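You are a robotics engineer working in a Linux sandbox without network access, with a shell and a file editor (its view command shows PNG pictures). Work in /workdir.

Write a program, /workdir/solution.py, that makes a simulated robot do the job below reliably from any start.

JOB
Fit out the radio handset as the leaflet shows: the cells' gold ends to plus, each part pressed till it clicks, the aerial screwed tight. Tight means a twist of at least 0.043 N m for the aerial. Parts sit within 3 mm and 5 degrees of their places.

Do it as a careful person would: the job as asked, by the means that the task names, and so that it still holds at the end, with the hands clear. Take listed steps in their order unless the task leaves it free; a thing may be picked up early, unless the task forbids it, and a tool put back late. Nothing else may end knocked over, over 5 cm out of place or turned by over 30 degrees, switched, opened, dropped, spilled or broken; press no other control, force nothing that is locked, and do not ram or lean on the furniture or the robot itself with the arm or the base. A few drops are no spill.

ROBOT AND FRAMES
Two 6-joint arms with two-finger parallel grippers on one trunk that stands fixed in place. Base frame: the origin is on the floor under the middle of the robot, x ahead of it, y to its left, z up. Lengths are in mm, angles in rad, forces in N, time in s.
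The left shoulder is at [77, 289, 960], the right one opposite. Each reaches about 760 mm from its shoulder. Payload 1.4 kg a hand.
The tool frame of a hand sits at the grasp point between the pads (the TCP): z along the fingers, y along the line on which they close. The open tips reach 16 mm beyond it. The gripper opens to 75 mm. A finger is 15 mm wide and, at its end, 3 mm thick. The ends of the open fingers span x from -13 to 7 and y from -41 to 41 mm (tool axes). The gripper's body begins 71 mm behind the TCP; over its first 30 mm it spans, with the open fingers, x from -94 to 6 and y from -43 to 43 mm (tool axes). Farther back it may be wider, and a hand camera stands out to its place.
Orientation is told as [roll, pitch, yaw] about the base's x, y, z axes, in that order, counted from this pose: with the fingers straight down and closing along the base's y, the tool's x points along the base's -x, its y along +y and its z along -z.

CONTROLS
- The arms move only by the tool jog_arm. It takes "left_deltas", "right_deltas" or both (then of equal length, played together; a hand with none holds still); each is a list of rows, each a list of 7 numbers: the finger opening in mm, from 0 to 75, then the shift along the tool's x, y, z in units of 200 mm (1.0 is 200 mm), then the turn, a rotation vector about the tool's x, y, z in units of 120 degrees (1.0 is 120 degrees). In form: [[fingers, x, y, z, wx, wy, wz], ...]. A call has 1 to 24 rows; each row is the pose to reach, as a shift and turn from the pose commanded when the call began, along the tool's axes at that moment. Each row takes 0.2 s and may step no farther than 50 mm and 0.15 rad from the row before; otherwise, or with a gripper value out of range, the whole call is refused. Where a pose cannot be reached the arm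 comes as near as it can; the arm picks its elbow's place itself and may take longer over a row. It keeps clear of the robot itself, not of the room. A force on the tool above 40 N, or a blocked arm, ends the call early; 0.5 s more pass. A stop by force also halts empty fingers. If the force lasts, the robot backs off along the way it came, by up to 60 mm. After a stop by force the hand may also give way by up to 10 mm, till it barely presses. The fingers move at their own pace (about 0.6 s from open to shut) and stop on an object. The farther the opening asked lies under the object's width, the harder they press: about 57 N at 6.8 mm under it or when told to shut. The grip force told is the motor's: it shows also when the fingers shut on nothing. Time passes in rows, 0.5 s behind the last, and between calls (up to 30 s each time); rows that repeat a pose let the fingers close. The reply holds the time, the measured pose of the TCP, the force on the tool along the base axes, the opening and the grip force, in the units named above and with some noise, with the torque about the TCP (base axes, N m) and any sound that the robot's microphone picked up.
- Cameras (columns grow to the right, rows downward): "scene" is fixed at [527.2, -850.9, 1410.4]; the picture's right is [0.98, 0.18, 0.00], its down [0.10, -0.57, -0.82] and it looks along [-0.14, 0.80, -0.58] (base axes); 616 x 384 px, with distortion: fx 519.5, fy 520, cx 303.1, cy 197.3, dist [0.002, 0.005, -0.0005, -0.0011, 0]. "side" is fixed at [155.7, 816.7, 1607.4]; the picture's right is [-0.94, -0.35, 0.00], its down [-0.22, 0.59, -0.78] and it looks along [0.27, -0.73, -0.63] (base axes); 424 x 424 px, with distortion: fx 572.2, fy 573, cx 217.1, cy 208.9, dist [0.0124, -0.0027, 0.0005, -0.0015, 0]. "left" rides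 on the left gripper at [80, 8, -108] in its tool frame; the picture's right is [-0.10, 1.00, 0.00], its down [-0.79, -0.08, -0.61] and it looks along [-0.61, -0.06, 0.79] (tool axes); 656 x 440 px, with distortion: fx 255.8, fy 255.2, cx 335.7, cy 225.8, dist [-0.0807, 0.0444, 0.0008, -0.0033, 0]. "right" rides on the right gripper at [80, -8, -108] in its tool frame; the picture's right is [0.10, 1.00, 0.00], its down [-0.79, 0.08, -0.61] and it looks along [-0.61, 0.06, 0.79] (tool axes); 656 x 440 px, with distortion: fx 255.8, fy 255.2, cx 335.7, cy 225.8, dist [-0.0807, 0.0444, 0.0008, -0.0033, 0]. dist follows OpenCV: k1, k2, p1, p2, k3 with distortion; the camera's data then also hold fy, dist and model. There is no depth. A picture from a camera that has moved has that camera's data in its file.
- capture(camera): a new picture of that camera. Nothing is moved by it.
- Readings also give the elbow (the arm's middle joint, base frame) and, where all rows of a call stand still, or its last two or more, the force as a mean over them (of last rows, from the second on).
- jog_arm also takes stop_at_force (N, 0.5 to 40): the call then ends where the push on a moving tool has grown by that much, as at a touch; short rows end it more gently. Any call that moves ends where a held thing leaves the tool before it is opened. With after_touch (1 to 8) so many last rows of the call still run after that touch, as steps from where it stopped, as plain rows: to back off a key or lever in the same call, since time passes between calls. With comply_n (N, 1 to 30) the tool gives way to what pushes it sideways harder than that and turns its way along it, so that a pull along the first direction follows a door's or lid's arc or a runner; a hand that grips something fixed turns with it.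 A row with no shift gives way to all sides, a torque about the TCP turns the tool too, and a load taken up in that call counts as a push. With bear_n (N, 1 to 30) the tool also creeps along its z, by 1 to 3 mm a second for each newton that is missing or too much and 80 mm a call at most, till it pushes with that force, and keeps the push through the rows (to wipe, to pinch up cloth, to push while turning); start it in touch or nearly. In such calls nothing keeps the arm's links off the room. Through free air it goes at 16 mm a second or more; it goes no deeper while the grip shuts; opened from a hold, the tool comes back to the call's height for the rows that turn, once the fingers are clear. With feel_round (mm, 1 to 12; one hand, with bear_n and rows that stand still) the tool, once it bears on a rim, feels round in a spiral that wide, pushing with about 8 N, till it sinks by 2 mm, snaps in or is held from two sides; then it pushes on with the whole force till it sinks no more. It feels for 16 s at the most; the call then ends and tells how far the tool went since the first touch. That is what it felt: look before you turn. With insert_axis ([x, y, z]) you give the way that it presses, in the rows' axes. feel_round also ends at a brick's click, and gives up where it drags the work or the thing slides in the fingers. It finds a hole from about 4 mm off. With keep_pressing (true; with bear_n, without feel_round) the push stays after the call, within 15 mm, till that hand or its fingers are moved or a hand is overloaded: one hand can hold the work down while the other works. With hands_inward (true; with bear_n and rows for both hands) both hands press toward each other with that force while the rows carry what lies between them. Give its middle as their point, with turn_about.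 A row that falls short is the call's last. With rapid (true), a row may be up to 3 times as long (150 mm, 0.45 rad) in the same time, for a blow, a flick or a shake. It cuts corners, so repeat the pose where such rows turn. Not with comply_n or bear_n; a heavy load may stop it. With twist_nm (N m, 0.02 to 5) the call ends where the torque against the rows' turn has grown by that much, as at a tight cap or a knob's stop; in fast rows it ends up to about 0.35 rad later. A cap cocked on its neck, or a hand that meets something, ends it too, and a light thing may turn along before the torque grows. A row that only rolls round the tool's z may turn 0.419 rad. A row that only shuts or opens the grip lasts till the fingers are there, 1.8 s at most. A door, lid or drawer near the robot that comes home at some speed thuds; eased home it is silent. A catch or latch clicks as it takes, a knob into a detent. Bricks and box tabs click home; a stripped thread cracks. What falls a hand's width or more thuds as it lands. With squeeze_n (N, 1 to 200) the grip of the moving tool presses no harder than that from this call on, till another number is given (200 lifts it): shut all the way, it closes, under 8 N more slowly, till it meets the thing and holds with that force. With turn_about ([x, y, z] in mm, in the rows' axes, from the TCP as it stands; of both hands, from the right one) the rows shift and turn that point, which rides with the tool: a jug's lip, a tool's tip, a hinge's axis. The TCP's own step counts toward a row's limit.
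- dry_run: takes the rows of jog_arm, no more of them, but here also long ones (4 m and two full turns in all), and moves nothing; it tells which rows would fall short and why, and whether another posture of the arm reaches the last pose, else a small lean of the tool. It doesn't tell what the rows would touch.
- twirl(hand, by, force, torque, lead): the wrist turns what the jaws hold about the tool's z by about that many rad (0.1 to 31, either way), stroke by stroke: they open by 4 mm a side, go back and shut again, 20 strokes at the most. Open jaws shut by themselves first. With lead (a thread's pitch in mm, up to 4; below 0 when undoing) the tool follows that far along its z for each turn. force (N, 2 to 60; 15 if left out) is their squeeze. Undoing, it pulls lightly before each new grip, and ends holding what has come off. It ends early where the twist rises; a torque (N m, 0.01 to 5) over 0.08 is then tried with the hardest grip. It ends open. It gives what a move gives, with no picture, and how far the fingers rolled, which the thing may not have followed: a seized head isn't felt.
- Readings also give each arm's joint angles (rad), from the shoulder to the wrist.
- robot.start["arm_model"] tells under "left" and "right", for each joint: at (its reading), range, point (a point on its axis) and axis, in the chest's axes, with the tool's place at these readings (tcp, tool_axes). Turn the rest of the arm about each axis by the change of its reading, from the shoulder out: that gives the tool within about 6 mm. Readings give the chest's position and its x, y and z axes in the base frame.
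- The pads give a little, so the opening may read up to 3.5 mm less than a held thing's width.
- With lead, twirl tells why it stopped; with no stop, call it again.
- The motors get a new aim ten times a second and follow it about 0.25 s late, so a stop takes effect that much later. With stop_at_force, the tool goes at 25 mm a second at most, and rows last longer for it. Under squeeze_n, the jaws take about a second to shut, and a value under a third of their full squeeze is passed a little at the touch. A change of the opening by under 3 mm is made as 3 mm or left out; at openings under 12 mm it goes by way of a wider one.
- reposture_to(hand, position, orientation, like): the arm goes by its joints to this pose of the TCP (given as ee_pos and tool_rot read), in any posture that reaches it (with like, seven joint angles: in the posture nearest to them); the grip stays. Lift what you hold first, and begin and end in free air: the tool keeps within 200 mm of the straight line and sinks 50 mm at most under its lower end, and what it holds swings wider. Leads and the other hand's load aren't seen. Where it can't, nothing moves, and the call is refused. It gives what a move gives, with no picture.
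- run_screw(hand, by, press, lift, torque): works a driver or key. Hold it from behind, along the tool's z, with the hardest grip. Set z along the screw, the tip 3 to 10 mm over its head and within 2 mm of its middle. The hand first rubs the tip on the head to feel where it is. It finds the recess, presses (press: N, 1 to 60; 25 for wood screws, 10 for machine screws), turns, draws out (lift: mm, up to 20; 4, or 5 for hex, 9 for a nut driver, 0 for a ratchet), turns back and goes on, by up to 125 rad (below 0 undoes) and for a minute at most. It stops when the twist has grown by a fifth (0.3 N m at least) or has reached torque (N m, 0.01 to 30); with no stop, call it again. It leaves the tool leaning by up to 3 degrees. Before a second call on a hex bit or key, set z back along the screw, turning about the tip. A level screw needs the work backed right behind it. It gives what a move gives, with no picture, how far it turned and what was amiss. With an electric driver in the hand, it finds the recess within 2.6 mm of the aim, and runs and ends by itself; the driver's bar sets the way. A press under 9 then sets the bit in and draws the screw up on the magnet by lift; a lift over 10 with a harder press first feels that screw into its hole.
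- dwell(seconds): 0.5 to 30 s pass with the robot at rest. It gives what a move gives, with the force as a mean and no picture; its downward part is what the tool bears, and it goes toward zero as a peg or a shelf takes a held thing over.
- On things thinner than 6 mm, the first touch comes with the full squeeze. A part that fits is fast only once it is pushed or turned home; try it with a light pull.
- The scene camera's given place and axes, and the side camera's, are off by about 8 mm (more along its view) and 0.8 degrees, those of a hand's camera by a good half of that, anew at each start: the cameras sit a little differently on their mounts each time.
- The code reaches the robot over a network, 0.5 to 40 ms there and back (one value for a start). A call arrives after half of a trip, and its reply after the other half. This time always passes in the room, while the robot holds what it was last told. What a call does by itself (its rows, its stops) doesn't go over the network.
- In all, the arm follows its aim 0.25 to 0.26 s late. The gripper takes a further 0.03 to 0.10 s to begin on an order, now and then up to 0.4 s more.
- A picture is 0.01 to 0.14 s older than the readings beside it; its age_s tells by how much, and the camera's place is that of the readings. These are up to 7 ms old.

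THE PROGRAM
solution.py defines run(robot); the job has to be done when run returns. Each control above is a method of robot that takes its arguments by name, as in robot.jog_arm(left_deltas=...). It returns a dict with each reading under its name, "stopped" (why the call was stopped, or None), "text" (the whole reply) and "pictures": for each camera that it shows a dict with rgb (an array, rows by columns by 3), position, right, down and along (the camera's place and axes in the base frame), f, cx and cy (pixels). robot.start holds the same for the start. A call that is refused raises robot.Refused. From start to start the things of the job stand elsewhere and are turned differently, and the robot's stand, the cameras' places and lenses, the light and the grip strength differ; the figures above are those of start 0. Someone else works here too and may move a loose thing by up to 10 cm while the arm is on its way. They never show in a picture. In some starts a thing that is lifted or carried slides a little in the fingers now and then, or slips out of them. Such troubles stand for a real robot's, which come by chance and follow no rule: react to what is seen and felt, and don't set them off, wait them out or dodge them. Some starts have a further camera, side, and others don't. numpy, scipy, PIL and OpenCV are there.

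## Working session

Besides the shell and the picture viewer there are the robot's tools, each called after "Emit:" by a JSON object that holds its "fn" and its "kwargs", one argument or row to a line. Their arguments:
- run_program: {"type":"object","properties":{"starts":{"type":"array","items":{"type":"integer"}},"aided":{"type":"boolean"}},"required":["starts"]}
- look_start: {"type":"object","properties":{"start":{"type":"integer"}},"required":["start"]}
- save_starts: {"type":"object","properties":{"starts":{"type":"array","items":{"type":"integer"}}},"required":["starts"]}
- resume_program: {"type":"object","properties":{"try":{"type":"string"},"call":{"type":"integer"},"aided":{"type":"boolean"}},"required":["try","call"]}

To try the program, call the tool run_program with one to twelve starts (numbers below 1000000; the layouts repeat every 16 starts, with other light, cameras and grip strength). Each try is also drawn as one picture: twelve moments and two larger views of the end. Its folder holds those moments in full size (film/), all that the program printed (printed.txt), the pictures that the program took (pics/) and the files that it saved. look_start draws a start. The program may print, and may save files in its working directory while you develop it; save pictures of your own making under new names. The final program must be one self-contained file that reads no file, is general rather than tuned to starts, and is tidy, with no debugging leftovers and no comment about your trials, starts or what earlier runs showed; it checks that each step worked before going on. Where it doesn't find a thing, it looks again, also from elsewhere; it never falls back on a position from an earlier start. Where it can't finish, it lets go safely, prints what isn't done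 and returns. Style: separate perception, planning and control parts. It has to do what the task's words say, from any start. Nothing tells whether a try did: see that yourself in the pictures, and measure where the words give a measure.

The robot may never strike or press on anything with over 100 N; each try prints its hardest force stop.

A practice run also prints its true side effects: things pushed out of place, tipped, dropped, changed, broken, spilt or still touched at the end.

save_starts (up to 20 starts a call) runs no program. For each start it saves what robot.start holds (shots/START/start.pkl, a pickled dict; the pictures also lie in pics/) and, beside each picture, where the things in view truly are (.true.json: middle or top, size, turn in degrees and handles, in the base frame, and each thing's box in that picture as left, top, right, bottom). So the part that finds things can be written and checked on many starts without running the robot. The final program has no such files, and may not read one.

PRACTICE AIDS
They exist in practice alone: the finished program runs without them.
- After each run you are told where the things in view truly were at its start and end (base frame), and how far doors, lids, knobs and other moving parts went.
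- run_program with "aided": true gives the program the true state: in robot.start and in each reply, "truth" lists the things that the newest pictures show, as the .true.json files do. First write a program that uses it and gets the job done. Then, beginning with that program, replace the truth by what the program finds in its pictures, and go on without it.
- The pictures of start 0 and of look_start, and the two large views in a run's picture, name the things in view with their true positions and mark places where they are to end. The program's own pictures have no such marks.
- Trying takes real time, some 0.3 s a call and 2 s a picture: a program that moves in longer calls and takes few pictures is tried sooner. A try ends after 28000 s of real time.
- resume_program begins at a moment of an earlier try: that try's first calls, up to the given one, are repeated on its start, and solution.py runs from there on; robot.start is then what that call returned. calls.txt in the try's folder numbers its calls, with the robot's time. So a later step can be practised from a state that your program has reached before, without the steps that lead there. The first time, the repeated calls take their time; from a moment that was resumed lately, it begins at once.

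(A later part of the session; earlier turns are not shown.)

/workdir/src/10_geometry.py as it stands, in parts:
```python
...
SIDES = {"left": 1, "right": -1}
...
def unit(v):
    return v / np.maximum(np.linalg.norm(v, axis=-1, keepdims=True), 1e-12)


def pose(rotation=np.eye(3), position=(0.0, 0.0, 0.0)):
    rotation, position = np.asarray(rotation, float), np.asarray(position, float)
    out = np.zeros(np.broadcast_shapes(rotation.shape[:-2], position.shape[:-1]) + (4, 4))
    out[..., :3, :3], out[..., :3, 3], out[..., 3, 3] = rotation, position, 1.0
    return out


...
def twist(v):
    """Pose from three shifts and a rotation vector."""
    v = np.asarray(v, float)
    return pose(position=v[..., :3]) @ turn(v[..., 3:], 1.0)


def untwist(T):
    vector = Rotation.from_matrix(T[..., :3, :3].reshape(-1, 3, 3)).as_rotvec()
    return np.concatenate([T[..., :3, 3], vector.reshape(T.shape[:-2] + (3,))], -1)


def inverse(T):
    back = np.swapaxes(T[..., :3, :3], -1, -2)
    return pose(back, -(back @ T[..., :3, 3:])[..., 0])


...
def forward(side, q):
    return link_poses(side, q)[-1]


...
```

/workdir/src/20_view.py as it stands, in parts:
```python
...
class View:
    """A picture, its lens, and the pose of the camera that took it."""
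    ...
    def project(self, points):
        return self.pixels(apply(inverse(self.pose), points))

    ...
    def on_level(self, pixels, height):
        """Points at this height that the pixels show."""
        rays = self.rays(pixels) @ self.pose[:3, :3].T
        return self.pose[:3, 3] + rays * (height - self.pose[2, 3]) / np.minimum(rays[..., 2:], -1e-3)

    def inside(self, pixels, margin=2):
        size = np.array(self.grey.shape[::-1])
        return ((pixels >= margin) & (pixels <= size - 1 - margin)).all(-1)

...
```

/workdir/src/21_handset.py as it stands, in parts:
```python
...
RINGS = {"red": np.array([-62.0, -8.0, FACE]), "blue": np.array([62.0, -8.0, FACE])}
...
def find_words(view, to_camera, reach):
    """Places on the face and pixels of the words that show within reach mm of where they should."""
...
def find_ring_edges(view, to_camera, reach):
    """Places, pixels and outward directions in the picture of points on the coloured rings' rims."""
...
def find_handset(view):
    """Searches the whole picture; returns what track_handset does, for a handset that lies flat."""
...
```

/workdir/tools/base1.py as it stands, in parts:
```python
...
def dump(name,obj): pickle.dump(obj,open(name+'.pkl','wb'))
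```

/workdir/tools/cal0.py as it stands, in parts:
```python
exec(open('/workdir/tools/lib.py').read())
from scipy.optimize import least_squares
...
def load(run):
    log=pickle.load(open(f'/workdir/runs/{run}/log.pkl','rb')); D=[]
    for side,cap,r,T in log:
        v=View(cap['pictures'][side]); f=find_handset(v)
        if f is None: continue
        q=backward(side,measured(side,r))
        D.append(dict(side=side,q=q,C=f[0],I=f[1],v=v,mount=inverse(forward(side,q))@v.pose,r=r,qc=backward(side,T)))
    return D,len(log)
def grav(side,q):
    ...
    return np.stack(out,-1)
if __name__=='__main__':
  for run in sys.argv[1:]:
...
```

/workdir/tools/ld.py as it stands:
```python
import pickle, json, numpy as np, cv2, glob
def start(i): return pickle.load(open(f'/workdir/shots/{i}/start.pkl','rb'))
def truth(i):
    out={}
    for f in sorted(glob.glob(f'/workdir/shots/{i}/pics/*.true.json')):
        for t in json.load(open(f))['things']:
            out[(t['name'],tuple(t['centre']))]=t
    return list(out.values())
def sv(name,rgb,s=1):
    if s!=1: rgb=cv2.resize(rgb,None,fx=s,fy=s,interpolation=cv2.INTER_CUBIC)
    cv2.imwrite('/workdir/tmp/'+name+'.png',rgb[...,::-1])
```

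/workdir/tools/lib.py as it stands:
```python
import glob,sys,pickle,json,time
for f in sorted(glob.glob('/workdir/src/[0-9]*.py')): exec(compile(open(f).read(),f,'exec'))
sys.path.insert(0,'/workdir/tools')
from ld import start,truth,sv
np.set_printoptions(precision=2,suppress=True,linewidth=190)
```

```bash
cd /workdir; cat > tools/cal1.py <<'E'
exec(open('/workdir/tools/cal0.py').read().split("if __name__")[0])
import itertools
RUNS=['011_start4','011_start7','011_start10']
SC=60/62
DD=[]
for run in RUNS:
    D,n=load(run)
    for d in D: d['C'][:3,3]=(d['C'][:3,3]-[0,0,30])*SC+[0,0,30]
    H0=np.median([untwist(d['v'].pose@inverse(d['C'])) for d in D],0); H0[3:5]=0
    G={}
    for s in SIDES:
        E=[d for d in D if d['side']==s]
        G[s]=dict(q=np.array([d['q'] for d in E]),C=np.array([d['C'] for d in E]),m=twist(np.mean([untwist(d['mount']) for d in E],0)),lag=np.array([d['qc']-d['q'] for d in E]),
                 L=np.array([np.linalg.cholesky(np.linalg.inv(np.linalg.inv(d['I'])+np.diag([.2]*3+[.001]*3)**2)).T for d in E]))
        G[s]['g']=grav(s,G[s]['q'])
    DD.append((H0,G))
def feats(g): return dict(grav=g['g'],gs=np.tanh(g['g']/.05),lag=g['lag'],ls=np.tanh(g['lag']/.003),gls=np.tanh((g['g']+g['lag']*[80,80,80,10,10,10]*.3)/.03),sin=np.sin(g['q']),cos=np.cos(g['q']),lin=g['q']-g['q'].mean(0))
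for model in (['grav'],['grav','lag'],['grav','ls'],['grav','lag','ls'],['grav','lag','gls'],['grav','lag','ls','gls','lin']):
    n=len(model)*6
    def res(x,raw=False):
        out=[];pr=[]
        for r,(H0,G) in enumerate(DD):
            z=x[1+n+28*r:1+n+28*r+28]; H=twist(H0+[z[0],z[1],z[2],0,0,z[3]])
            for k,s in enumerate(SIDES):
                y=z[4+12*k:16+12*k]; g=G[s]; F=feats(g)
                q=g['q']+y[:6]+sum(F[m]*x[1+6*i:7+6*i] for i,m in enumerate(model))
                C=g['C'].copy(); C[:,:3,3]=(C[:,:3,3]-[0,0,30])*(1+x[0])+[0,0,30]
                e=untwist(inverse(H@C)@forward(s,q)@g['m']@twist(y[6:12]))
                out.append(e if raw else (g['L']@e[...,None]).ravel()); pr.append(y/np.r_[[.1]*6,[5]*3,[.01]*3])
        if raw: return np.vstack(out)
        return np.r_[np.concatenate(out),np.concatenate(pr),x[1:1+n]/np.repeat([1 if m=='lag' else .03 for m in model],6)]
    s=least_squares(res,np.zeros(1+n+28*3),loss='soft_l1',x_scale='jac',max_nfev=15); x=s.x
    print(model,'cost',round(s.cost,1),len(s.fun),'scale',(1+x[0]).round(4))
    for i,m in enumerate(model): print('   ',m,x[1+6*i:7+6*i]*1000)
    for r,(H0,G) in enumerate(DD):
        z=x[1+n+28*r:]; print('      H',H0[:3]+z[:3],np.degrees(H0[5]+z[3]).round(2),np.degrees(z[4:10]),np.degrees(z[16:22]),z[10:13],z[22:25])
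E
time python3 tools/cal1.py
```

```text
['grav'] cost 1805.7 1290 scale 1.0017
    grav [0.   0.29 0.17 7.38 1.28 5.1 ]
      H [472.1  -12.92 738.13] 1.96 [-0.11  0.63  0.37  1.5   1.35 -1.58] [ 0.51 -0.11  0.31  1.08  2.25 -1.38] [0.55 3.58 1.14] [ 0.87 -2.15 -4.76]
      H [472.22  27.88 738.61] -89.7 [-0.12  0.38 -0.04  0.17 -0.15  1.18] [ 0.89 -0.12 -0.35 -0.66  2.42 -2.48] [-6.81  1.63  0.87] [-0.86  1.71 -7.16]
      H [ 515.73 -100.04  739.44] 136.68 [-0.4   0.26  0.23  0.52  0.11  0.76] [-0.56 -0.1   0.05 -0.03 -1.05 -0.99] [-0.67  1.8   4.49] [-1.46  1.52 -0.93]
['grav', 'lag'] cost 1262.8 1296 scale 1.0032
    grav [  0.     0.47   0.05   6.21  -6.45 -39.79]
    lag [-495.25  -90.12  -46.87  -37.86 -134.48 -106.19]
      H [471.16 -11.11 737.36] 1.97 [-0.01  0.58  0.35  1.91  1.65 -1.53] [ 0.93 -0.2   0.32  1.03  2.42 -1.21] [0.63 4.53 0.71] [ 1.36 -2.63 -4.58]
      H [473.13  29.23 738.8 ] -89.41 [-0.22  0.34 -0.15  0.38 -0.1   1.22] [ 1.02 -0.01 -0.37 -0.92  2.54 -2.6 ] [-7.02  2.16  0.9 ] [-0.64  1.52 -8.29]
      H [516.35 -98.7  739.27] 136.98 [-0.53  0.31  0.2   0.62  0.16  0.85] [-0.54 -0.16  0.07 -0.12 -1.13 -1.11] [-0.47  1.96  3.27] [-1.15  1.35 -0.78]
['grav', 'ls'] cost 1005.5 1296 scale 1.0035
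    grav [  0.     0.5    0.06   4.78  -3.39 -37.77]
    ls [-3.36 -1.25 -0.4  -0.91 -1.9  -1.07]
      H [470.71 -11.05 737.92] 2.03 [ 0.03  0.57  0.26  2.11  1.61 -1.49] [ 0.92 -0.16  0.43  1.19  2.4  -1.22] [0.59 4.23 0.21] [ 1.78 -1.79 -5.46]
      H [473.66  30.67 738.82] -89.13 [-0.36  0.3  -0.19  0.53 -0.09  1.24] [ 1.12  0.06 -0.39 -1.09  2.6  -2.69] [-7.11  2.15  0.98] [-1.16  1.73 -8.41]
      H [516.5  -97.92 738.66] 137.02 [-0.61  0.3   0.23  0.68  0.17  0.84] [-0.51 -0.2   0.08 -0.12 -1.17 -1.09] [-0.32  2.17  2.93] [-0.98  0.98 -0.2 ]
['grav', 'lag', 'ls'] cost 1301.4 1302 scale 1.003
    grav [ -0.     0.42   0.07   6.78  -4.21 -58.44]
    lag [ -61.48 -122.83  -46.81   58.46  -24.65  -22.91]
    ls [-2.98  0.69 -0.04 -1.59 -1.43 -1.03]
      H [472.89 -12.71 737.9 ] 1.93 [-0.06  0.56  0.38  1.58  1.5  -1.54] [ 0.55 -0.08  0.34  1.1   2.32 -1.33] [0.65 4.72 1.18] [ 1.85 -1.56 -4.54]
      H [472.71  27.78 738.81] -89.69 [-0.1   0.37 -0.09  0.22 -0.14  1.19] [ 0.87 -0.06 -0.35 -0.78  2.41 -2.53] [-6.88  2.08  1.07] [-0.31  1.67 -8.59]
      H [516.37 -99.   739.36] 136.87 [-0.51  0.32  0.23  0.57  0.2   0.79] [-0.57 -0.16  0.05 -0.09 -1.1  -1.06] [-0.61  2.03  3.28] [-1.17  1.49 -0.51]
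['grav', 'lag', 'gls'] cost 974.0 1302 scale 1.0028
    grav [ -0.     0.49   0.     4.09 -11.87 -13.74]
    lag [-180.56  -83.19  -31.58  -53.01 -149.16    3.97]
    gls [-2.02  1.7   0.21  1.73  0.82 -1.49]
      H [470.87 -10.61 737.42] 2.04 [-0.03  0.54  0.3   1.96  1.62 -1.59] [ 0.96 -0.15  0.34  1.1   2.4  -1.21] [0.33 4.06 0.25] [ 1.93 -2.13 -4.97]
      H [473.75  30.66 738.8 ] -89.08 [-0.39  0.27 -0.21  0.41 -0.12  1.29] [ 1.12  0.03 -0.43 -1.17  2.62 -2.78] [-6.98  2.15  0.97] [-0.94  1.73 -8.32]
      H [516.57 -97.73 738.87] 137.08 [-0.64  0.3   0.15  0.63  0.14  0.83] [-0.5  -0.26  0.05 -0.18 -1.19 -1.13] [-0.24  2.25  2.8 ] [-0.95  1.   -0.13]
['grav', 'lag', 'ls', 'gls', 'lin'] cost 679.6 1314 scale 1.0053
    grav [-0.    0.36 -0.05  9.2   3.71  1.28]
    lag [ -34.73 -107.89  -39.27   52.71  -45.34   70.91]
    ls [-1.71  0.86  0.34 -1.62 -1.62 -1.11]
    gls [-1.27  2.23 -0.32  1.77  0.7  -1.36]
    lin [-0.28  8.12  7.49 10.63  4.68  0.29]
      H [467.42  -5.64 736.49] 2.5 [-0.08  0.57  0.07  2.91  1.83 -1.55] [ 1.67 -0.1   0.42  0.95  2.36 -1.08] [-0.05  2.92 -1.56] [ 2.01 -2.44 -5.62]
      H [474.55  35.72 738.2 ] -88.33 [-0.96  0.19 -0.09  0.55 -0.15  1.43] [ 1.53  0.25 -0.59 -1.63  2.79 -3.16] [-6.91  2.29  0.02] [-1.37  1.9  -8.08]
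      H [516.47 -95.89 738.22] 137.32 [-0.79  0.25  0.21  0.77  0.11  0.96] [-0.32 -0.3   0.1  -0.31 -1.23 -1.21] [0.17 2.47 1.97] [-0.78  0.64  0.02]
real	0m32.608s
user	0m38.506s
sys	0m1.609s
```

```bash
cd /workdir; python3 - <<'E'
s=open('tools/cal1.py').read()
s=s.replace("s=least_squares(res,np.zeros(1+n+28*3),loss='soft_l1',x_scale='jac',max_nfev=15); x=s.x","""x=np.zeros(1+n+28*3)
    for it in range(6):
        e=res(x); J=np.array([(res(x+1e-6*d)-e)/1e-6 for d in np.eye(len(x))]); w=1/(1+(e/3)**2) if it>1 else 1+0*e
        x=x-np.linalg.solve((J*w)@J.T,(J*w)@e)
    class s: fun=res(x); cost=(9*np.log1p((res(x)/3)**2)).sum()/2""")
open('tools/cal1.py','w').write(s)
E
time python3 tools/cal1.py
```

```text
['grav'] cost 1582.2 1290 scale 1.0002
    grav [ 0.    0.2   0.2   8.27  5.04 21.87]
      H [466.43  -4.4  739.56] 2.63 [-0.22  0.22 -0.08  3.52  1.67 -2.31] [ 1.82 -0.27  0.54  0.98  2.4  -1.72] [-2.09  1.89  0.32] [ 3.32 -2.18 -4.73]
      H [473.79  38.76 736.34] -88.15 [-1.38  0.48  0.19  0.44 -0.37  2.4 ] [ 1.82  0.56 -0.69 -1.69  2.72 -5.1 ] [-4.82  1.22  0.29] [ 2.94  0.3  -4.79]
      H [515.34 -94.88 737.51] 137.45 [-0.82 -0.04  0.71  0.72 -0.04  1.62] [-0.21  0.02  0.11 -0.35 -1.28 -2.08] [1.16 0.53 4.89] [1.   0.05 0.7 ]
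['grav', 'lag'] cost 893.7 1296 scale 1.0022
    grav [  0.     0.58  -0.48   6.31  -3.6  -32.88]
    lag [-486.47  -58.19  -21.76  -47.28 -143.14  -97.21]
      H [466.45  -4.99 742.49] 2.55 [-0.16  0.   -0.23  3.97  1.7  -2.33] [ 1.84 -0.71  0.43  1.56  2.46 -1.63] [-2.17  3.23 -0.61] [ 3.4  -1.4  -4.67]
      H [472.13  37.95 738.7 ] -88.25 [-1.17 -0.02  0.43  0.78 -0.36  2.51] [ 1.89  0.06 -0.34 -1.45  2.73 -4.9 ] [-4.53  2.16 -0.35] [ 3.1   1.39 -6.48]
      H [514.92 -94.   740.05] 137.53 [-0.8  -0.37  0.92  0.92  0.1   1.72] [-0.04 -0.47  0.27 -0.07 -1.23 -1.97] [1.58 1.96 3.22] [0.9  0.8  0.48]
['grav', 'ls'] cost 828.4 1296 scale 1.0021
    grav [  0.     0.66  -0.64   5.95  -0.08 -26.64]
    ls [-3.29 -1.03 -0.27 -0.83 -1.82 -1.11]
      H [466.09  -4.96 743.22] 2.57 [-0.14 -0.15 -0.13  4.02  1.67 -2.3 ] [ 1.88 -0.78  0.46  1.63  2.46 -1.61] [-2.17  3.25 -0.76] [ 3.37 -1.2  -5.06]
      H [471.9   37.67 738.99] -88.24 [-1.12 -0.07  0.48  0.81 -0.37  2.55] [ 1.89 -0.03 -0.25 -1.4   2.74 -4.9 ] [-4.48  2.36 -0.33] [ 3.03  1.51 -6.58]
      H [514.51 -93.07 739.92] 137.61 [-0.84 -0.57  1.28  0.81  0.11  1.77] [ 0.08 -0.55  0.37 -0.1  -1.22 -1.93] [1.57 2.11 2.84] [0.92 0.78 0.7 ]
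['grav', 'lag', 'ls'] cost 813.4 1302 scale 1.002
    grav [  0.     0.6   -0.44   5.73  -1.9  -26.88]
    lag [ 34.8  -64.52 -39.65  27.81 -37.81  -9.28]
    ls [-3.51  0.18  0.35 -1.24 -1.31 -1.02]
      H [466.21  -4.88 743.23] 2.58 [-0.15 -0.11 -0.21  4.03  1.68 -2.3 ] [ 1.88 -0.71  0.32  1.68  2.46 -1.62] [-2.2   3.27 -0.77] [ 3.4  -1.19 -4.95]
      H [472.07  37.48 739.11] -88.27 [-1.11 -0.01  0.35  0.82 -0.37  2.52] [ 1.86  0.01 -0.34 -1.38  2.73 -4.9 ] [-4.53  2.36 -0.34] [ 3.05  1.6  -6.67]
      H [514.52 -93.27 740.44] 137.6 [-0.83 -0.48  1.07  0.91  0.11  1.77] [ 0.06 -0.54  0.27 -0.04 -1.22 -1.93] [1.64 2.28 2.7 ] [0.89 0.97 0.52]
['grav', 'lag', 'gls'] cost 776.9 1302 scale 1.0021
    grav [ 0.    0.64 -0.7   4.92 -7.46 -3.15]
    lag [-141.77  -60.03  -16.68  -50.05 -148.58    6.43]
    gls [-2.21 -1.89  2.83  2.02  0.72 -1.57]
      H [466.26  -4.55 742.41] 2.59 [-0.18  0.01 -0.17  3.83  1.69 -2.32] [ 1.9  -0.58  0.32  1.47  2.46 -1.6 ] [-2.22  3.15 -0.75] [ 3.48 -1.42 -4.75]
      H [471.99  37.8  738.48] -88.2 [-1.15  0.08  0.35  0.68 -0.4   2.55] [ 1.87  0.11 -0.33 -1.59  2.73 -4.95] [-4.47  2.2  -0.21] [ 3.22  1.46 -6.5 ]
      H [514.69 -92.92 739.35] 137.61 [-0.87 -0.4   1.27  0.54  0.12  1.75] [ 0.07 -0.43  0.36 -0.33 -1.24 -1.92] [1.58 2.3  2.52] [0.97 0.81 0.81]
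['grav', 'lag', 'ls', 'gls', 'lin'] cost 703.2 1314 scale 1.0096
    grav [ 0.    3.23 -2.24  8.05  6.69 -6.09]
    lag [-96.04 -60.06 -49.88  22.47 -73.13  41.64]
    ls [-0.9   0.03  0.51 -1.22 -1.06 -0.65]
    gls [-1.69 -8.93  2.3   1.83  0.59 -1.3 ]
    lin [ 2.42 -7.66 12.28  9.12  6.63 -0.17]
      H [467.78  -4.33 742.93] 2.63 [-0.3  -0.76 -0.09  4.18  1.71 -2.38] [ 1.82 -1.38  0.11  1.97  2.47 -1.72] [-2.31  3.08 -1.96] [ 3.52 -1.63 -5.72]
      H [473.88  37.84 738.31] -88.19 [-1.25 -0.48  0.33  0.98 -0.35  2.49] [ 1.78 -0.58 -0.37 -1.25  2.8  -5.03] [-4.66  1.94 -1.44] [ 3.31  1.08 -7.75]
      H [516.5  -92.96 739.57] 137.57 [-0.94 -1.32  1.17  0.96  0.17  1.64] [-0.01 -1.13  0.31  0.05 -1.23 -1.94] [1.31 2.46 1.12] [ 1.12  0.43 -0.05]
real	0m21.147s
user	0m22.264s
sys	0m1.424s
```

```bash
cd /workdir; python3 - <<'E'
import re
s=open('src/21_handset.py').read()
k=60/62
W=(("CRYSTAL", -41.42, 29.69, 31.2, 5.5), ("AERIAL", -0.19, 26.47, 28.3, 5.7),("TWIN", 34.28, 41.74, 21.7, 6.2), ("STICK", 60.62, 41.82, 25.2, 6.3),("DRIVE", -62.34, -36.80, 23.4, 5.9), ("TURN", 61.51, -36.80, 21.5, 5.6))
it=['("%s", %.2f, %.2f, %.1f, %.1f)'%(t,x*k,(y+8)*k-8,w*k,h*k) for t,x,y,w,h in W]
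new='WORDS = (%s, %s,\n         %s, %s,\n         %s, %s)\n'%tuple(it)
s=re.sub(r'WORDS = \(.*?\)\)\n',new,s,flags=re.S,count=1).replace('62.0','60.0').replace('19.55','18.92')
open('src/21_handset.py','w').write(s); print(new)
E
cat > tools/ba2.py <<'E'
exec(open('/workdir/tools/cal0.py').read().split("if __name__")[0])
V=[]
for run in ['011_start4','011_start7','011_start10']: V+=[(d['v'],d['C']) for d in load(run)[0]]
for l in pickle.load(open('/workdir/runs/003_start8/log.pkl','rb')):
    v=View(l[1]['pictures']['left']); f=find_handset(v)
    if f: V.append((v,f[0]))
print(len(V))
dw={}; dr={0:[],1:[]}
for v,C in V:
    v.pose=C
    p,uv=find_words(v,inverse(C),1.5)
    for a,b in zip(p,v.on_level(uv,30) if len(p) else []): dw.setdefault(tuple(a[:2]),[]).append(np.r_[(b-a)[:2],C[:3,3]-a])
    p,uv,_=find_ring_edges(v,inverse(C),1.5); b=v.on_level(uv,30)
    for k,m in enumerate(RINGS.values()):
        s=np.sign(p[:,0])==np.sign(m[0])
        if s.sum()>24:
            d=(b[s]-m)[:,:2]; r=np.linalg.norm(d,axis=1); c=np.linalg.lstsq(np.c_[d/r[:,None],r*0+1],r,rcond=None)[0]; dr[k].append(np.r_[c,C[:3,3]-m])
for k,d in list(dw.items())+list(dr.items()):
    d=np.array(d); sl=d[:,-3:-1]/d[:,-1:]
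    print(k,len(d),np.median(d[:,:-3],0),d[:,:-3].std(0),'dz',-np.sum((d[:,:2]-d[:,:2].mean(0))*(sl-sl.mean(0)))/np.sum((sl-sl.mean(0))**2))
for v,C in V: v.__dict__.pop('hsv',None)
pickle.dump([(v.__dict__) for v,C in V],open('/workdir/tmp/views.pkl','wb'))
E
python3 tools/ba2.py
```

```text
WORDS = (("CRYSTAL", -40.08, 28.47, 30.2, 5.3), ("AERIAL", -0.18, 25.36, 27.4, 5.5),
         ("TWIN", 33.17, 40.14, 21.0, 6.0), ("STICK", 58.66, 40.21, 24.4, 6.1),
         ("DRIVE", -60.33, -35.87, 22.6, 5.7), ("TURN", 59.53, -35.87, 20.8, 5.4))

215
(np.float64(-0.18), np.float64(25.36)) 199 [-0.    0.13] [0.11 0.13] dz 0.035954796713348294
(np.float64(33.17), np.float64(40.14)) 209 [-0.08  0.01] [0.15 0.17] dz -0.14759380187658255
(np.float64(58.66), np.float64(40.21)) 201 [ 0.01 -0.01] [0.12 0.16] dz -0.1190984571687051
(np.float64(-60.33), np.float64(-35.87)) 191 [0.04 0.07] [0.27 0.1 ] dz -0.13824183386696437
(np.float64(-40.08), np.float64(28.47)) 101 [ 0.04 -0.05] [0.17 0.14] dz -0.029858361392702745
(np.float64(59.53), np.float64(-35.87)) 190 [-0.06  0.05] [0.37 0.16] dz -0.23658179494430892
0 195 [-0.01 -0.02 18.95] [0.07 0.06 0.07] dz 0.06250842571913913
1 169 [ 0.04 -0.03 18.9 ] [0.1  0.09 0.09] dz 0.12191672511316531
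```

```bash
cd /workdir; sed -i 's/("AERIAL", -0.18, 25.36/("AERIAL", -0.18, 25.48/; s/("TWIN", 33.17/("TWIN", 33.10/; s/("DRIVE", -60.33, -35.87/("DRIVE", -60.29, -35.81/; s/("TURN", 59.53, -35.87/("TURN", 59.48, -35.81/' src/21_handset.py
cat > tools/sec2.py <<'E'
exec(open('/workdir/tools/lib.py').read())
VS=[]
for d in pickle.load(open('/workdir/tmp/views.pkl','rb')):
    v=View.__new__(View); v.__dict__.update(d); VS.append(v)
def section(views,axis,val,ur,vr,s=.1,gam=.6,grid=5,top=.9):
    U,V=np.meshgrid(np.arange(*ur,s),np.arange(vr[1],vr[0],-s)); W=np.full_like(U,val)
    Q=np.stack({'y':[U,W,V],'x':[W,U,V],'z':[U,V,W]}[axis],-1)
    im=np.median([cv2.remap(v.rgb,v.project(Q).astype(np.float32),None,cv2.INTER_CUBIC) for v in views],0)
    im=np.clip((np.maximum(im,0)/top)**gam*255,0,255).astype(np.uint8).copy()
    for u in range(int(np.ceil(ur[0]/grid))*grid,ur[1],grid):
        for v in range(int(np.ceil(vr[0]/grid))*grid,vr[1],grid):
            cv2.circle(im,(int(round((u-ur[0])/s)),int(round((vr[1]-v)/s))),1,(0,255,0),-1)
        if u%10==0: cv2.putText(im,str(u),(int((u-ur[0])/s)-8,12),0,.4,(255,255,0))
    for v in range(int(np.ceil(vr[0]/10))*10,vr[1],10): cv2.putText(im,str(v),(0,int((vr[1]-v)/s)+4),0,.4,(255,255,0))
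    return im
def near(p,n,cond=lambda d:True):
    L=[v for v in VS if cond(unit(v.pose[:3,3]-p)) and v.inside(v.project(np.array(p,float)),15) and v.project(np.array(p,float))[1]<190]
    return sorted(L,key=lambda v:np.linalg.norm(v.pose[:3,3]-p))[:n]
E
python3 - <<'E'
exec(open('/workdir/tools/sec2.py').read())
rows=[]
for p in ([-40,40,38],[0,40,42],[60,-8,53]):
    a=section(near(p,30),'z',p[2],(p[0]-20,p[0]+20),(p[1]-20,p[1]+20),top=.6)
    b=section(near(p,14,lambda d:abs(d[1])>.45),'y',p[1],(p[0]-20,p[0]+20),(22,62),top=.6)
    c=section(near(p,14,lambda d:abs(d[0])>.45),'x',p[0],(p[1]-20,p[1]+20),(22,62),top=.6)
    rows.append(np.hstack([a,b,c]))
sv('a',np.vstack(rows))
p=[0,-21,40]
sv('b',np.vstack([np.hstack([section(near(p,40),'z',z,(-36,36),(-52,10),top=.35) for z in zz]) for zz in ((31,36),(41,46))]))
E
```

```text
(no output)
```

View /workdir/tmp/a.png

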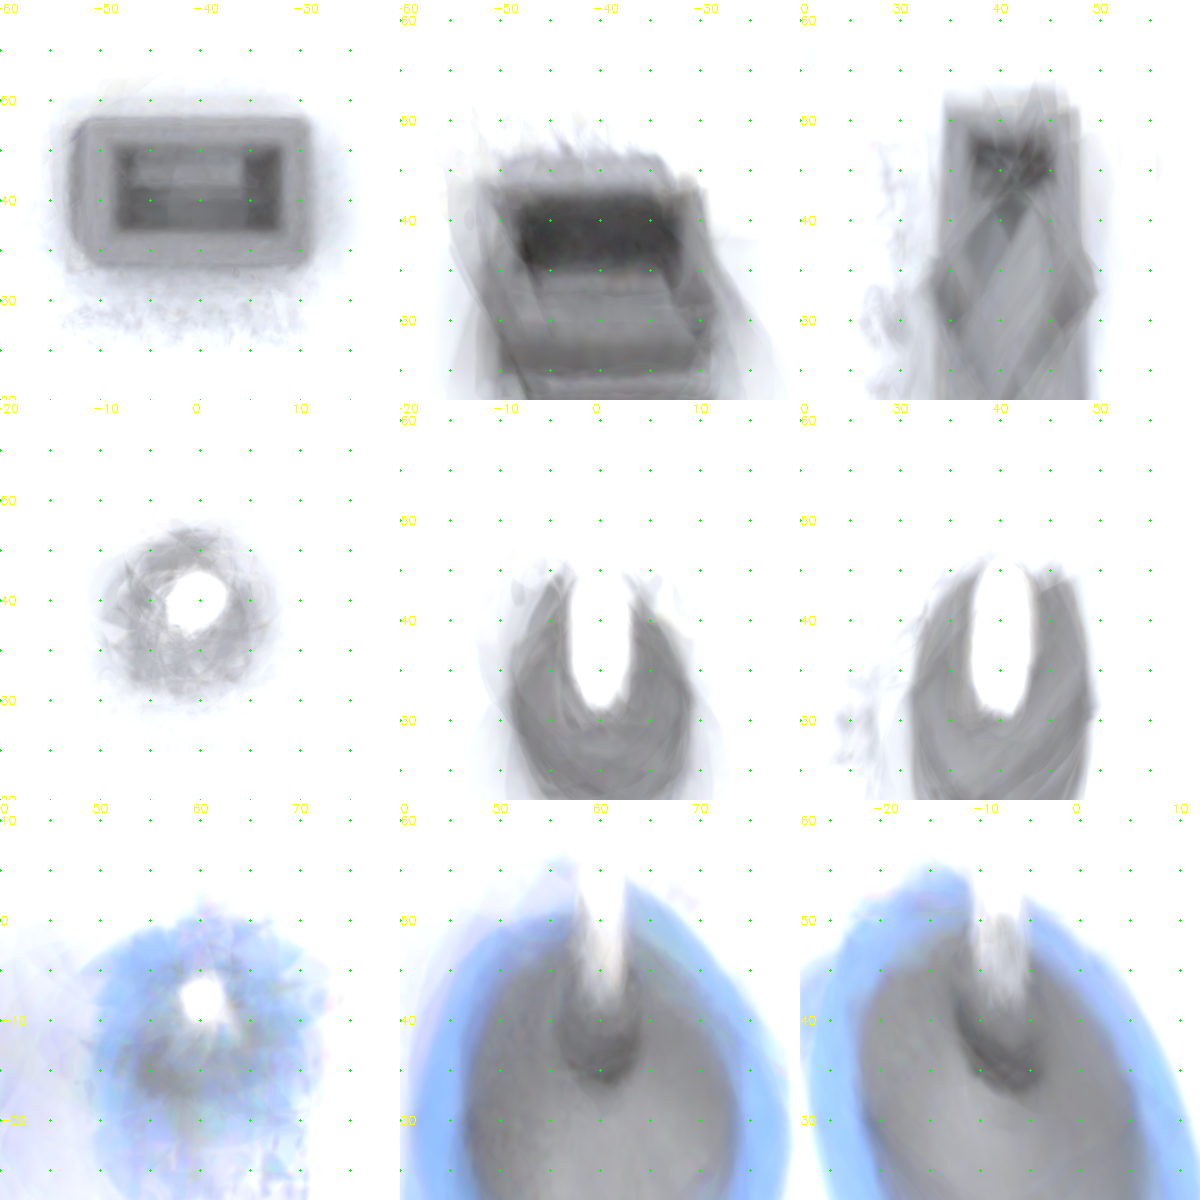

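View /workdir/tmp/b.png

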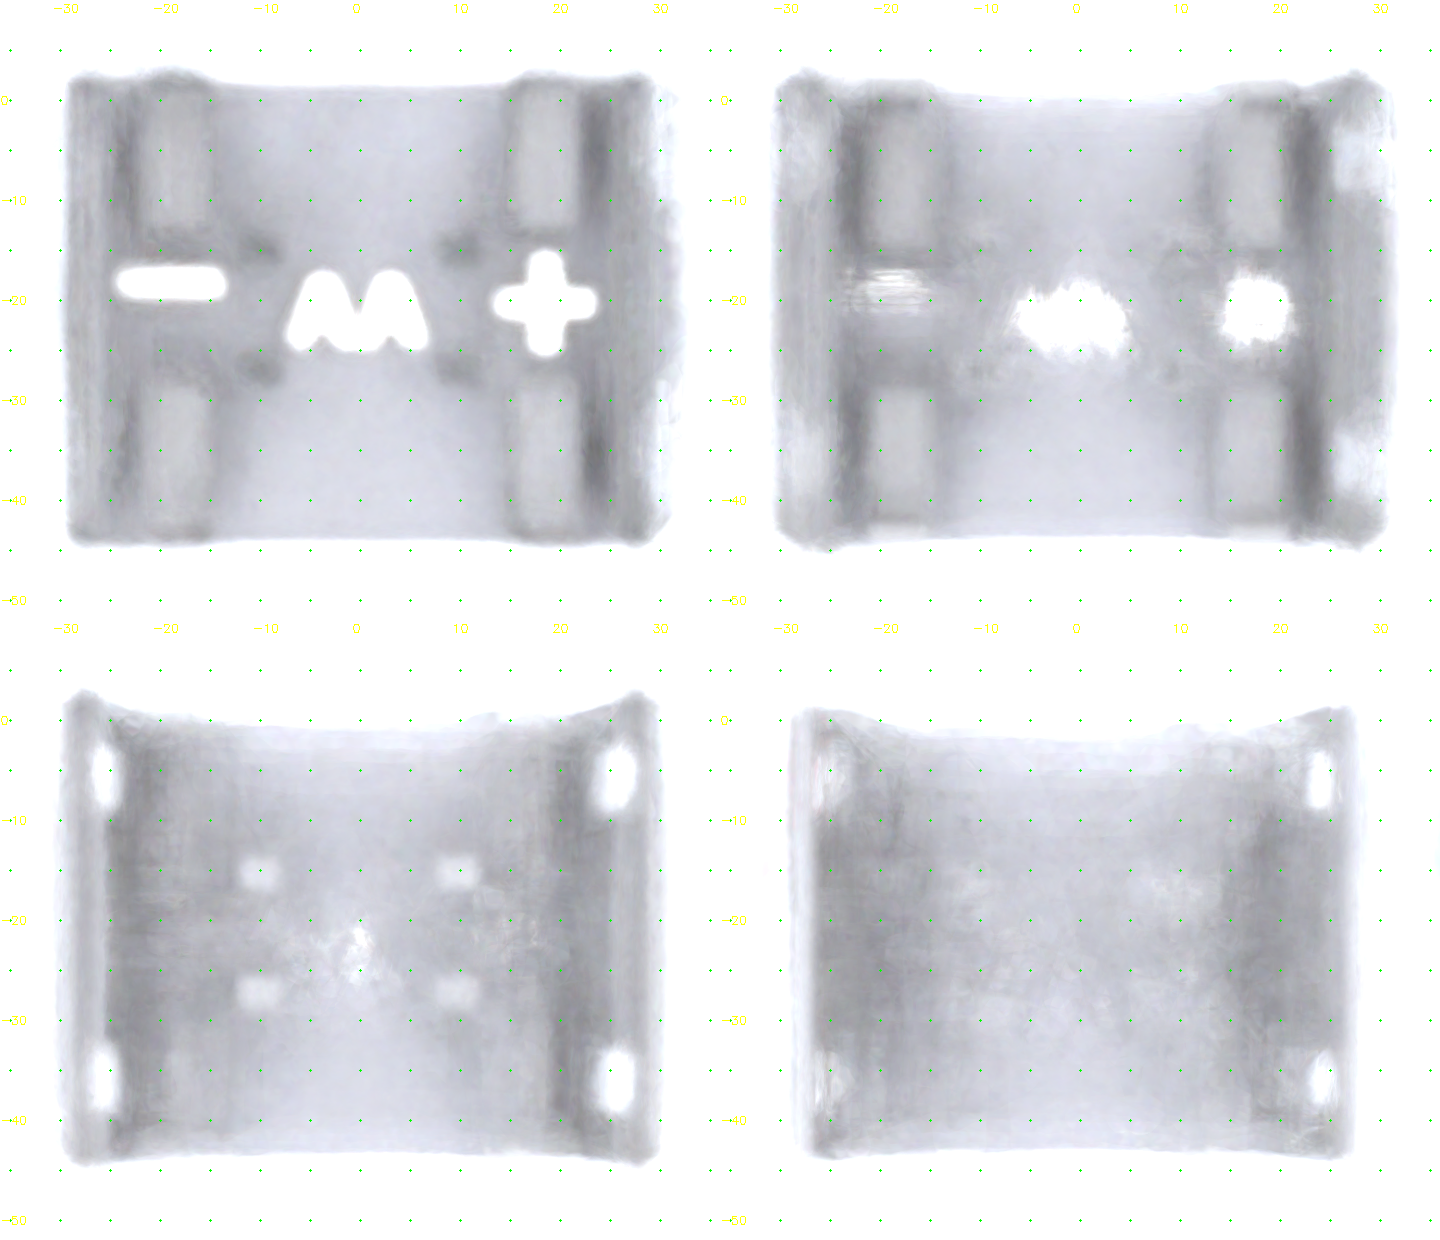

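```bash
cd /workdir; cat > tools/tips0.py <<'E'
exec(open('/workdir/tools/cal0.py').read().split("if __name__")[0])
ims=[]
for run in ['011_start4','011_start7']:
  log=pickle.load(open(f'/workdir/runs/{run}/log.pkl','rb'))
  for s in SIDES:
    S=np.array([View(c['pictures'][s]).grey for sd,c,r,T in log if sd==s])
    im=np.percentile(S,85,axis=0); ims.append(im[170:400,110:570])
    print([r[s+'_width'] for sd,c,r,T in log if sd==s][:8])
sv('a',np.repeat((np.clip(np.vstack([np.hstack(ims[:2]),np.hstack(ims[2:])]),0,1)**.6*255).astype(np.uint8)[...,None],3,2),1.8)
t=[np.hstack([im[10:80,115:185],im[10:80,265:335]]) for im in ims]
sv('b',np.repeat((np.clip(np.vstack([np.hstack(t[:2]),np.hstack(t[2:])]),0,1)**.6*255).astype(np.uint8)[...,None],3,2),5.5)
E
python3 tools/tips0.py
```

```text
[74.9, 74.9, 74.9, 74.9, 74.9, 74.9, 74.9, 74.9]
[74.9, 74.9, 74.9, 74.9, 74.9, 74.9, 74.9, 74.9]
[75.0, 75.0, 75.0, 75.0, 75.0, 75.0, 75.0, 75.0]
[75.0, 75.0, 75.0, 75.0, 75.0, 75.0, 75.0, 75.0]
```

View /workdir/tmp/a.png

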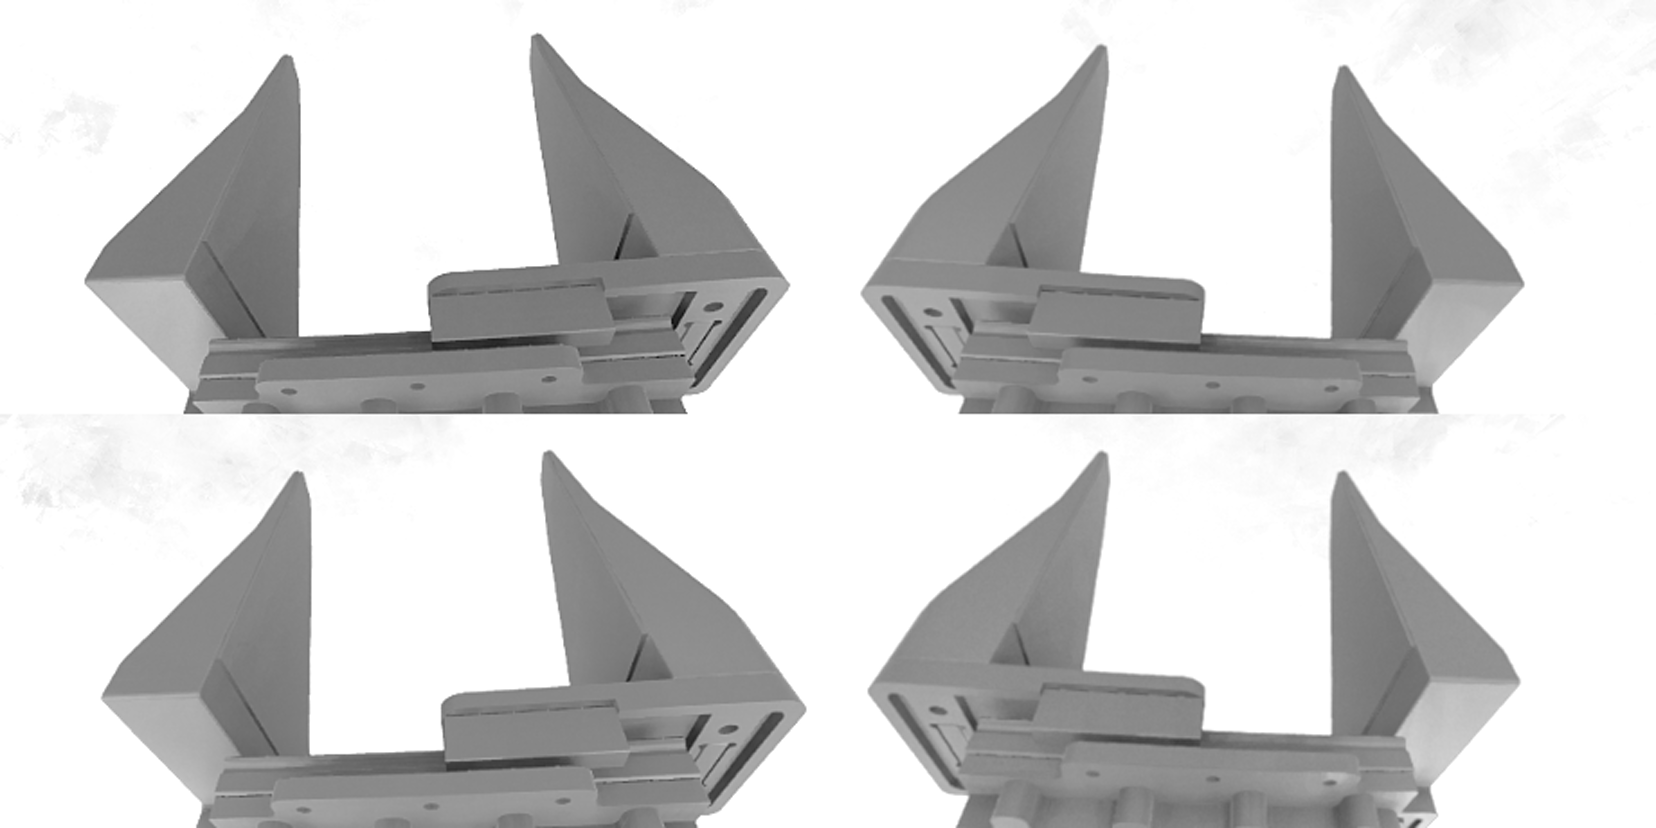

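View /workdir/tmp/b.png

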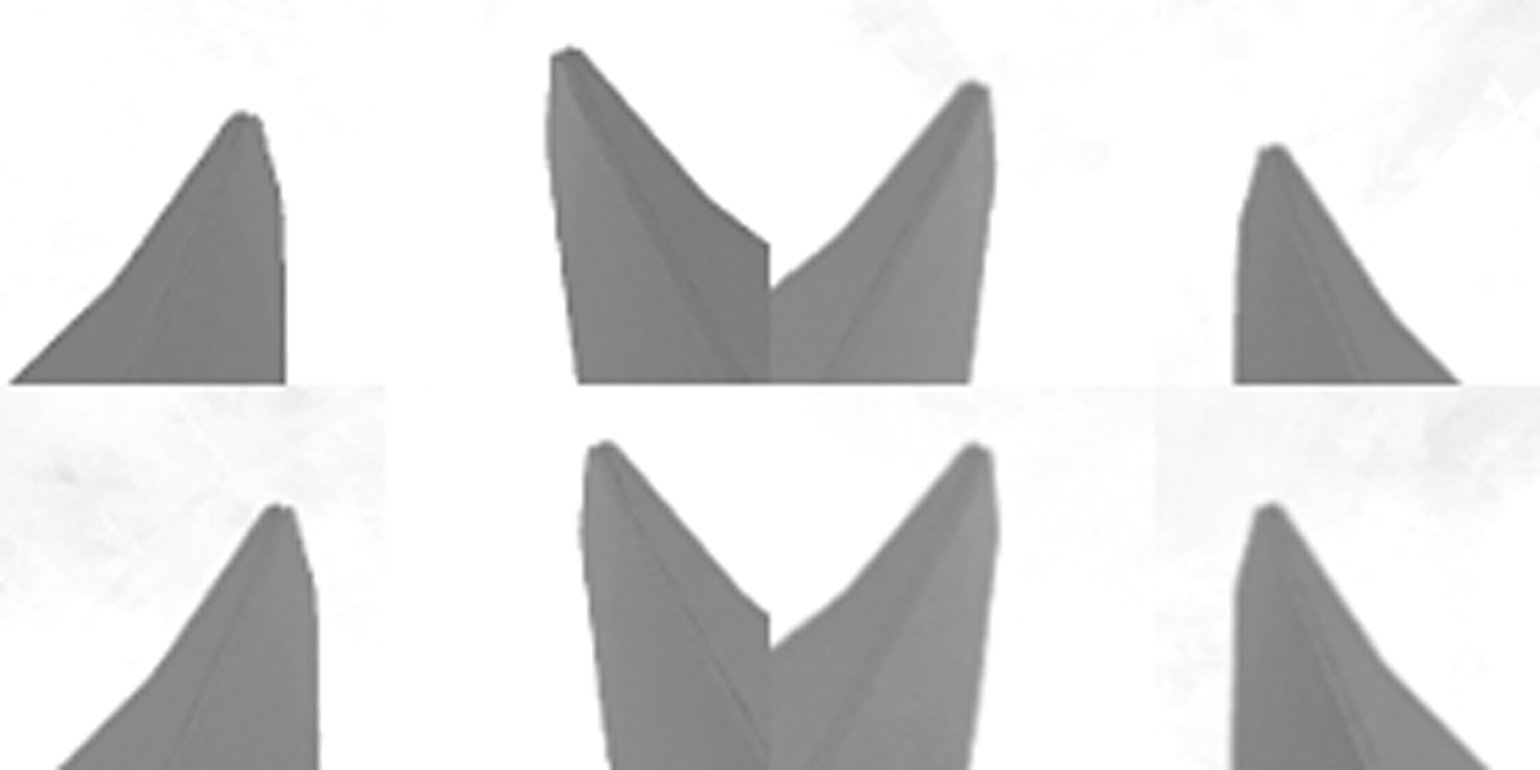

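```bash
cd /workdir; cat > tools/col0.py <<'E'
exec(open('/workdir/tools/lib.py').read())
names=['green cell','crystal','red stick knob','blue stick knob','cell cover','aerial']
tiles={n:[] for n in names}
for i in range(16):
    s=start(i)
    for c in ('left','right'):
        v=View(s['pictures'][c]); T=json.load(open(glob.glob(f'/workdir/shots/{i}/pics/*{c}.true.json')[0]))['things']
        for t in T:
            if t['name'] in names and 'box' in t:
                l,tp,r,b=t['box']; cx,cy=(l+r)//2,(tp+b)//2; h=max(r-l,b-tp)//2+6
                if cx-h<0 or cy-h<0 or cx+h>655 or cy+h>439: continue
                tiles[t['name']].append(cv2.resize(v.rgb[cy-h:cy+h,cx-h:cx+h],(64,64),interpolation=cv2.INTER_CUBIC))
rows=[]
for n in names:
    L=tiles[n][:25]; print(n,len(tiles[n])); L+= [np.zeros((64,64,3))]*(25-len(L)); rows.append(np.hstack(L))
sv('a',np.clip(np.vstack(rows)*200,0,255).astype(np.uint8))
ims=[]
for i in range(16):
    s=start(i); v=View(s['pictures']['right' if i%2==0 else 'left']); ims.append(cv2.resize(np.clip(v.rgb*200,0,255).astype(np.uint8),None,fx=.62,fy=.62,interpolation=cv2.INTER_AREA))
sv('b',np.vstack([np.hstack(ims[k*4:k*4+4]) for k in range(4)]))
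E
python3 tools/col0.py; python3 -c "
import sys; sys.path.insert(0,'/workdir/tools')
from ld import *
p=start(3)['pictures']['left']; print({k:v for k,v in p.items() if k!='rgb'})"
```

```text
green cell 51
crystal 28
red stick knob 23
blue stick knob 21
cell cover 27
aerial 26
{'position': array([ 264.5,  201.5, 1071.7]), 'right': array([0.1107, 0.9938, 0.0066]), 'down': array([ 0.7844, -0.0915,  0.6134]), 'along': array([ 0.6102, -0.0627, -0.7898]), 'f': 255.8, 'cx': 335.7, 'cy': 225.8, 'fy': 255.2, 'dist': array([-0.0807,  0.0444,  0.0008, -0.0033,  0.    ]), 'model': 'radial', 'age_s': 0.095}
```

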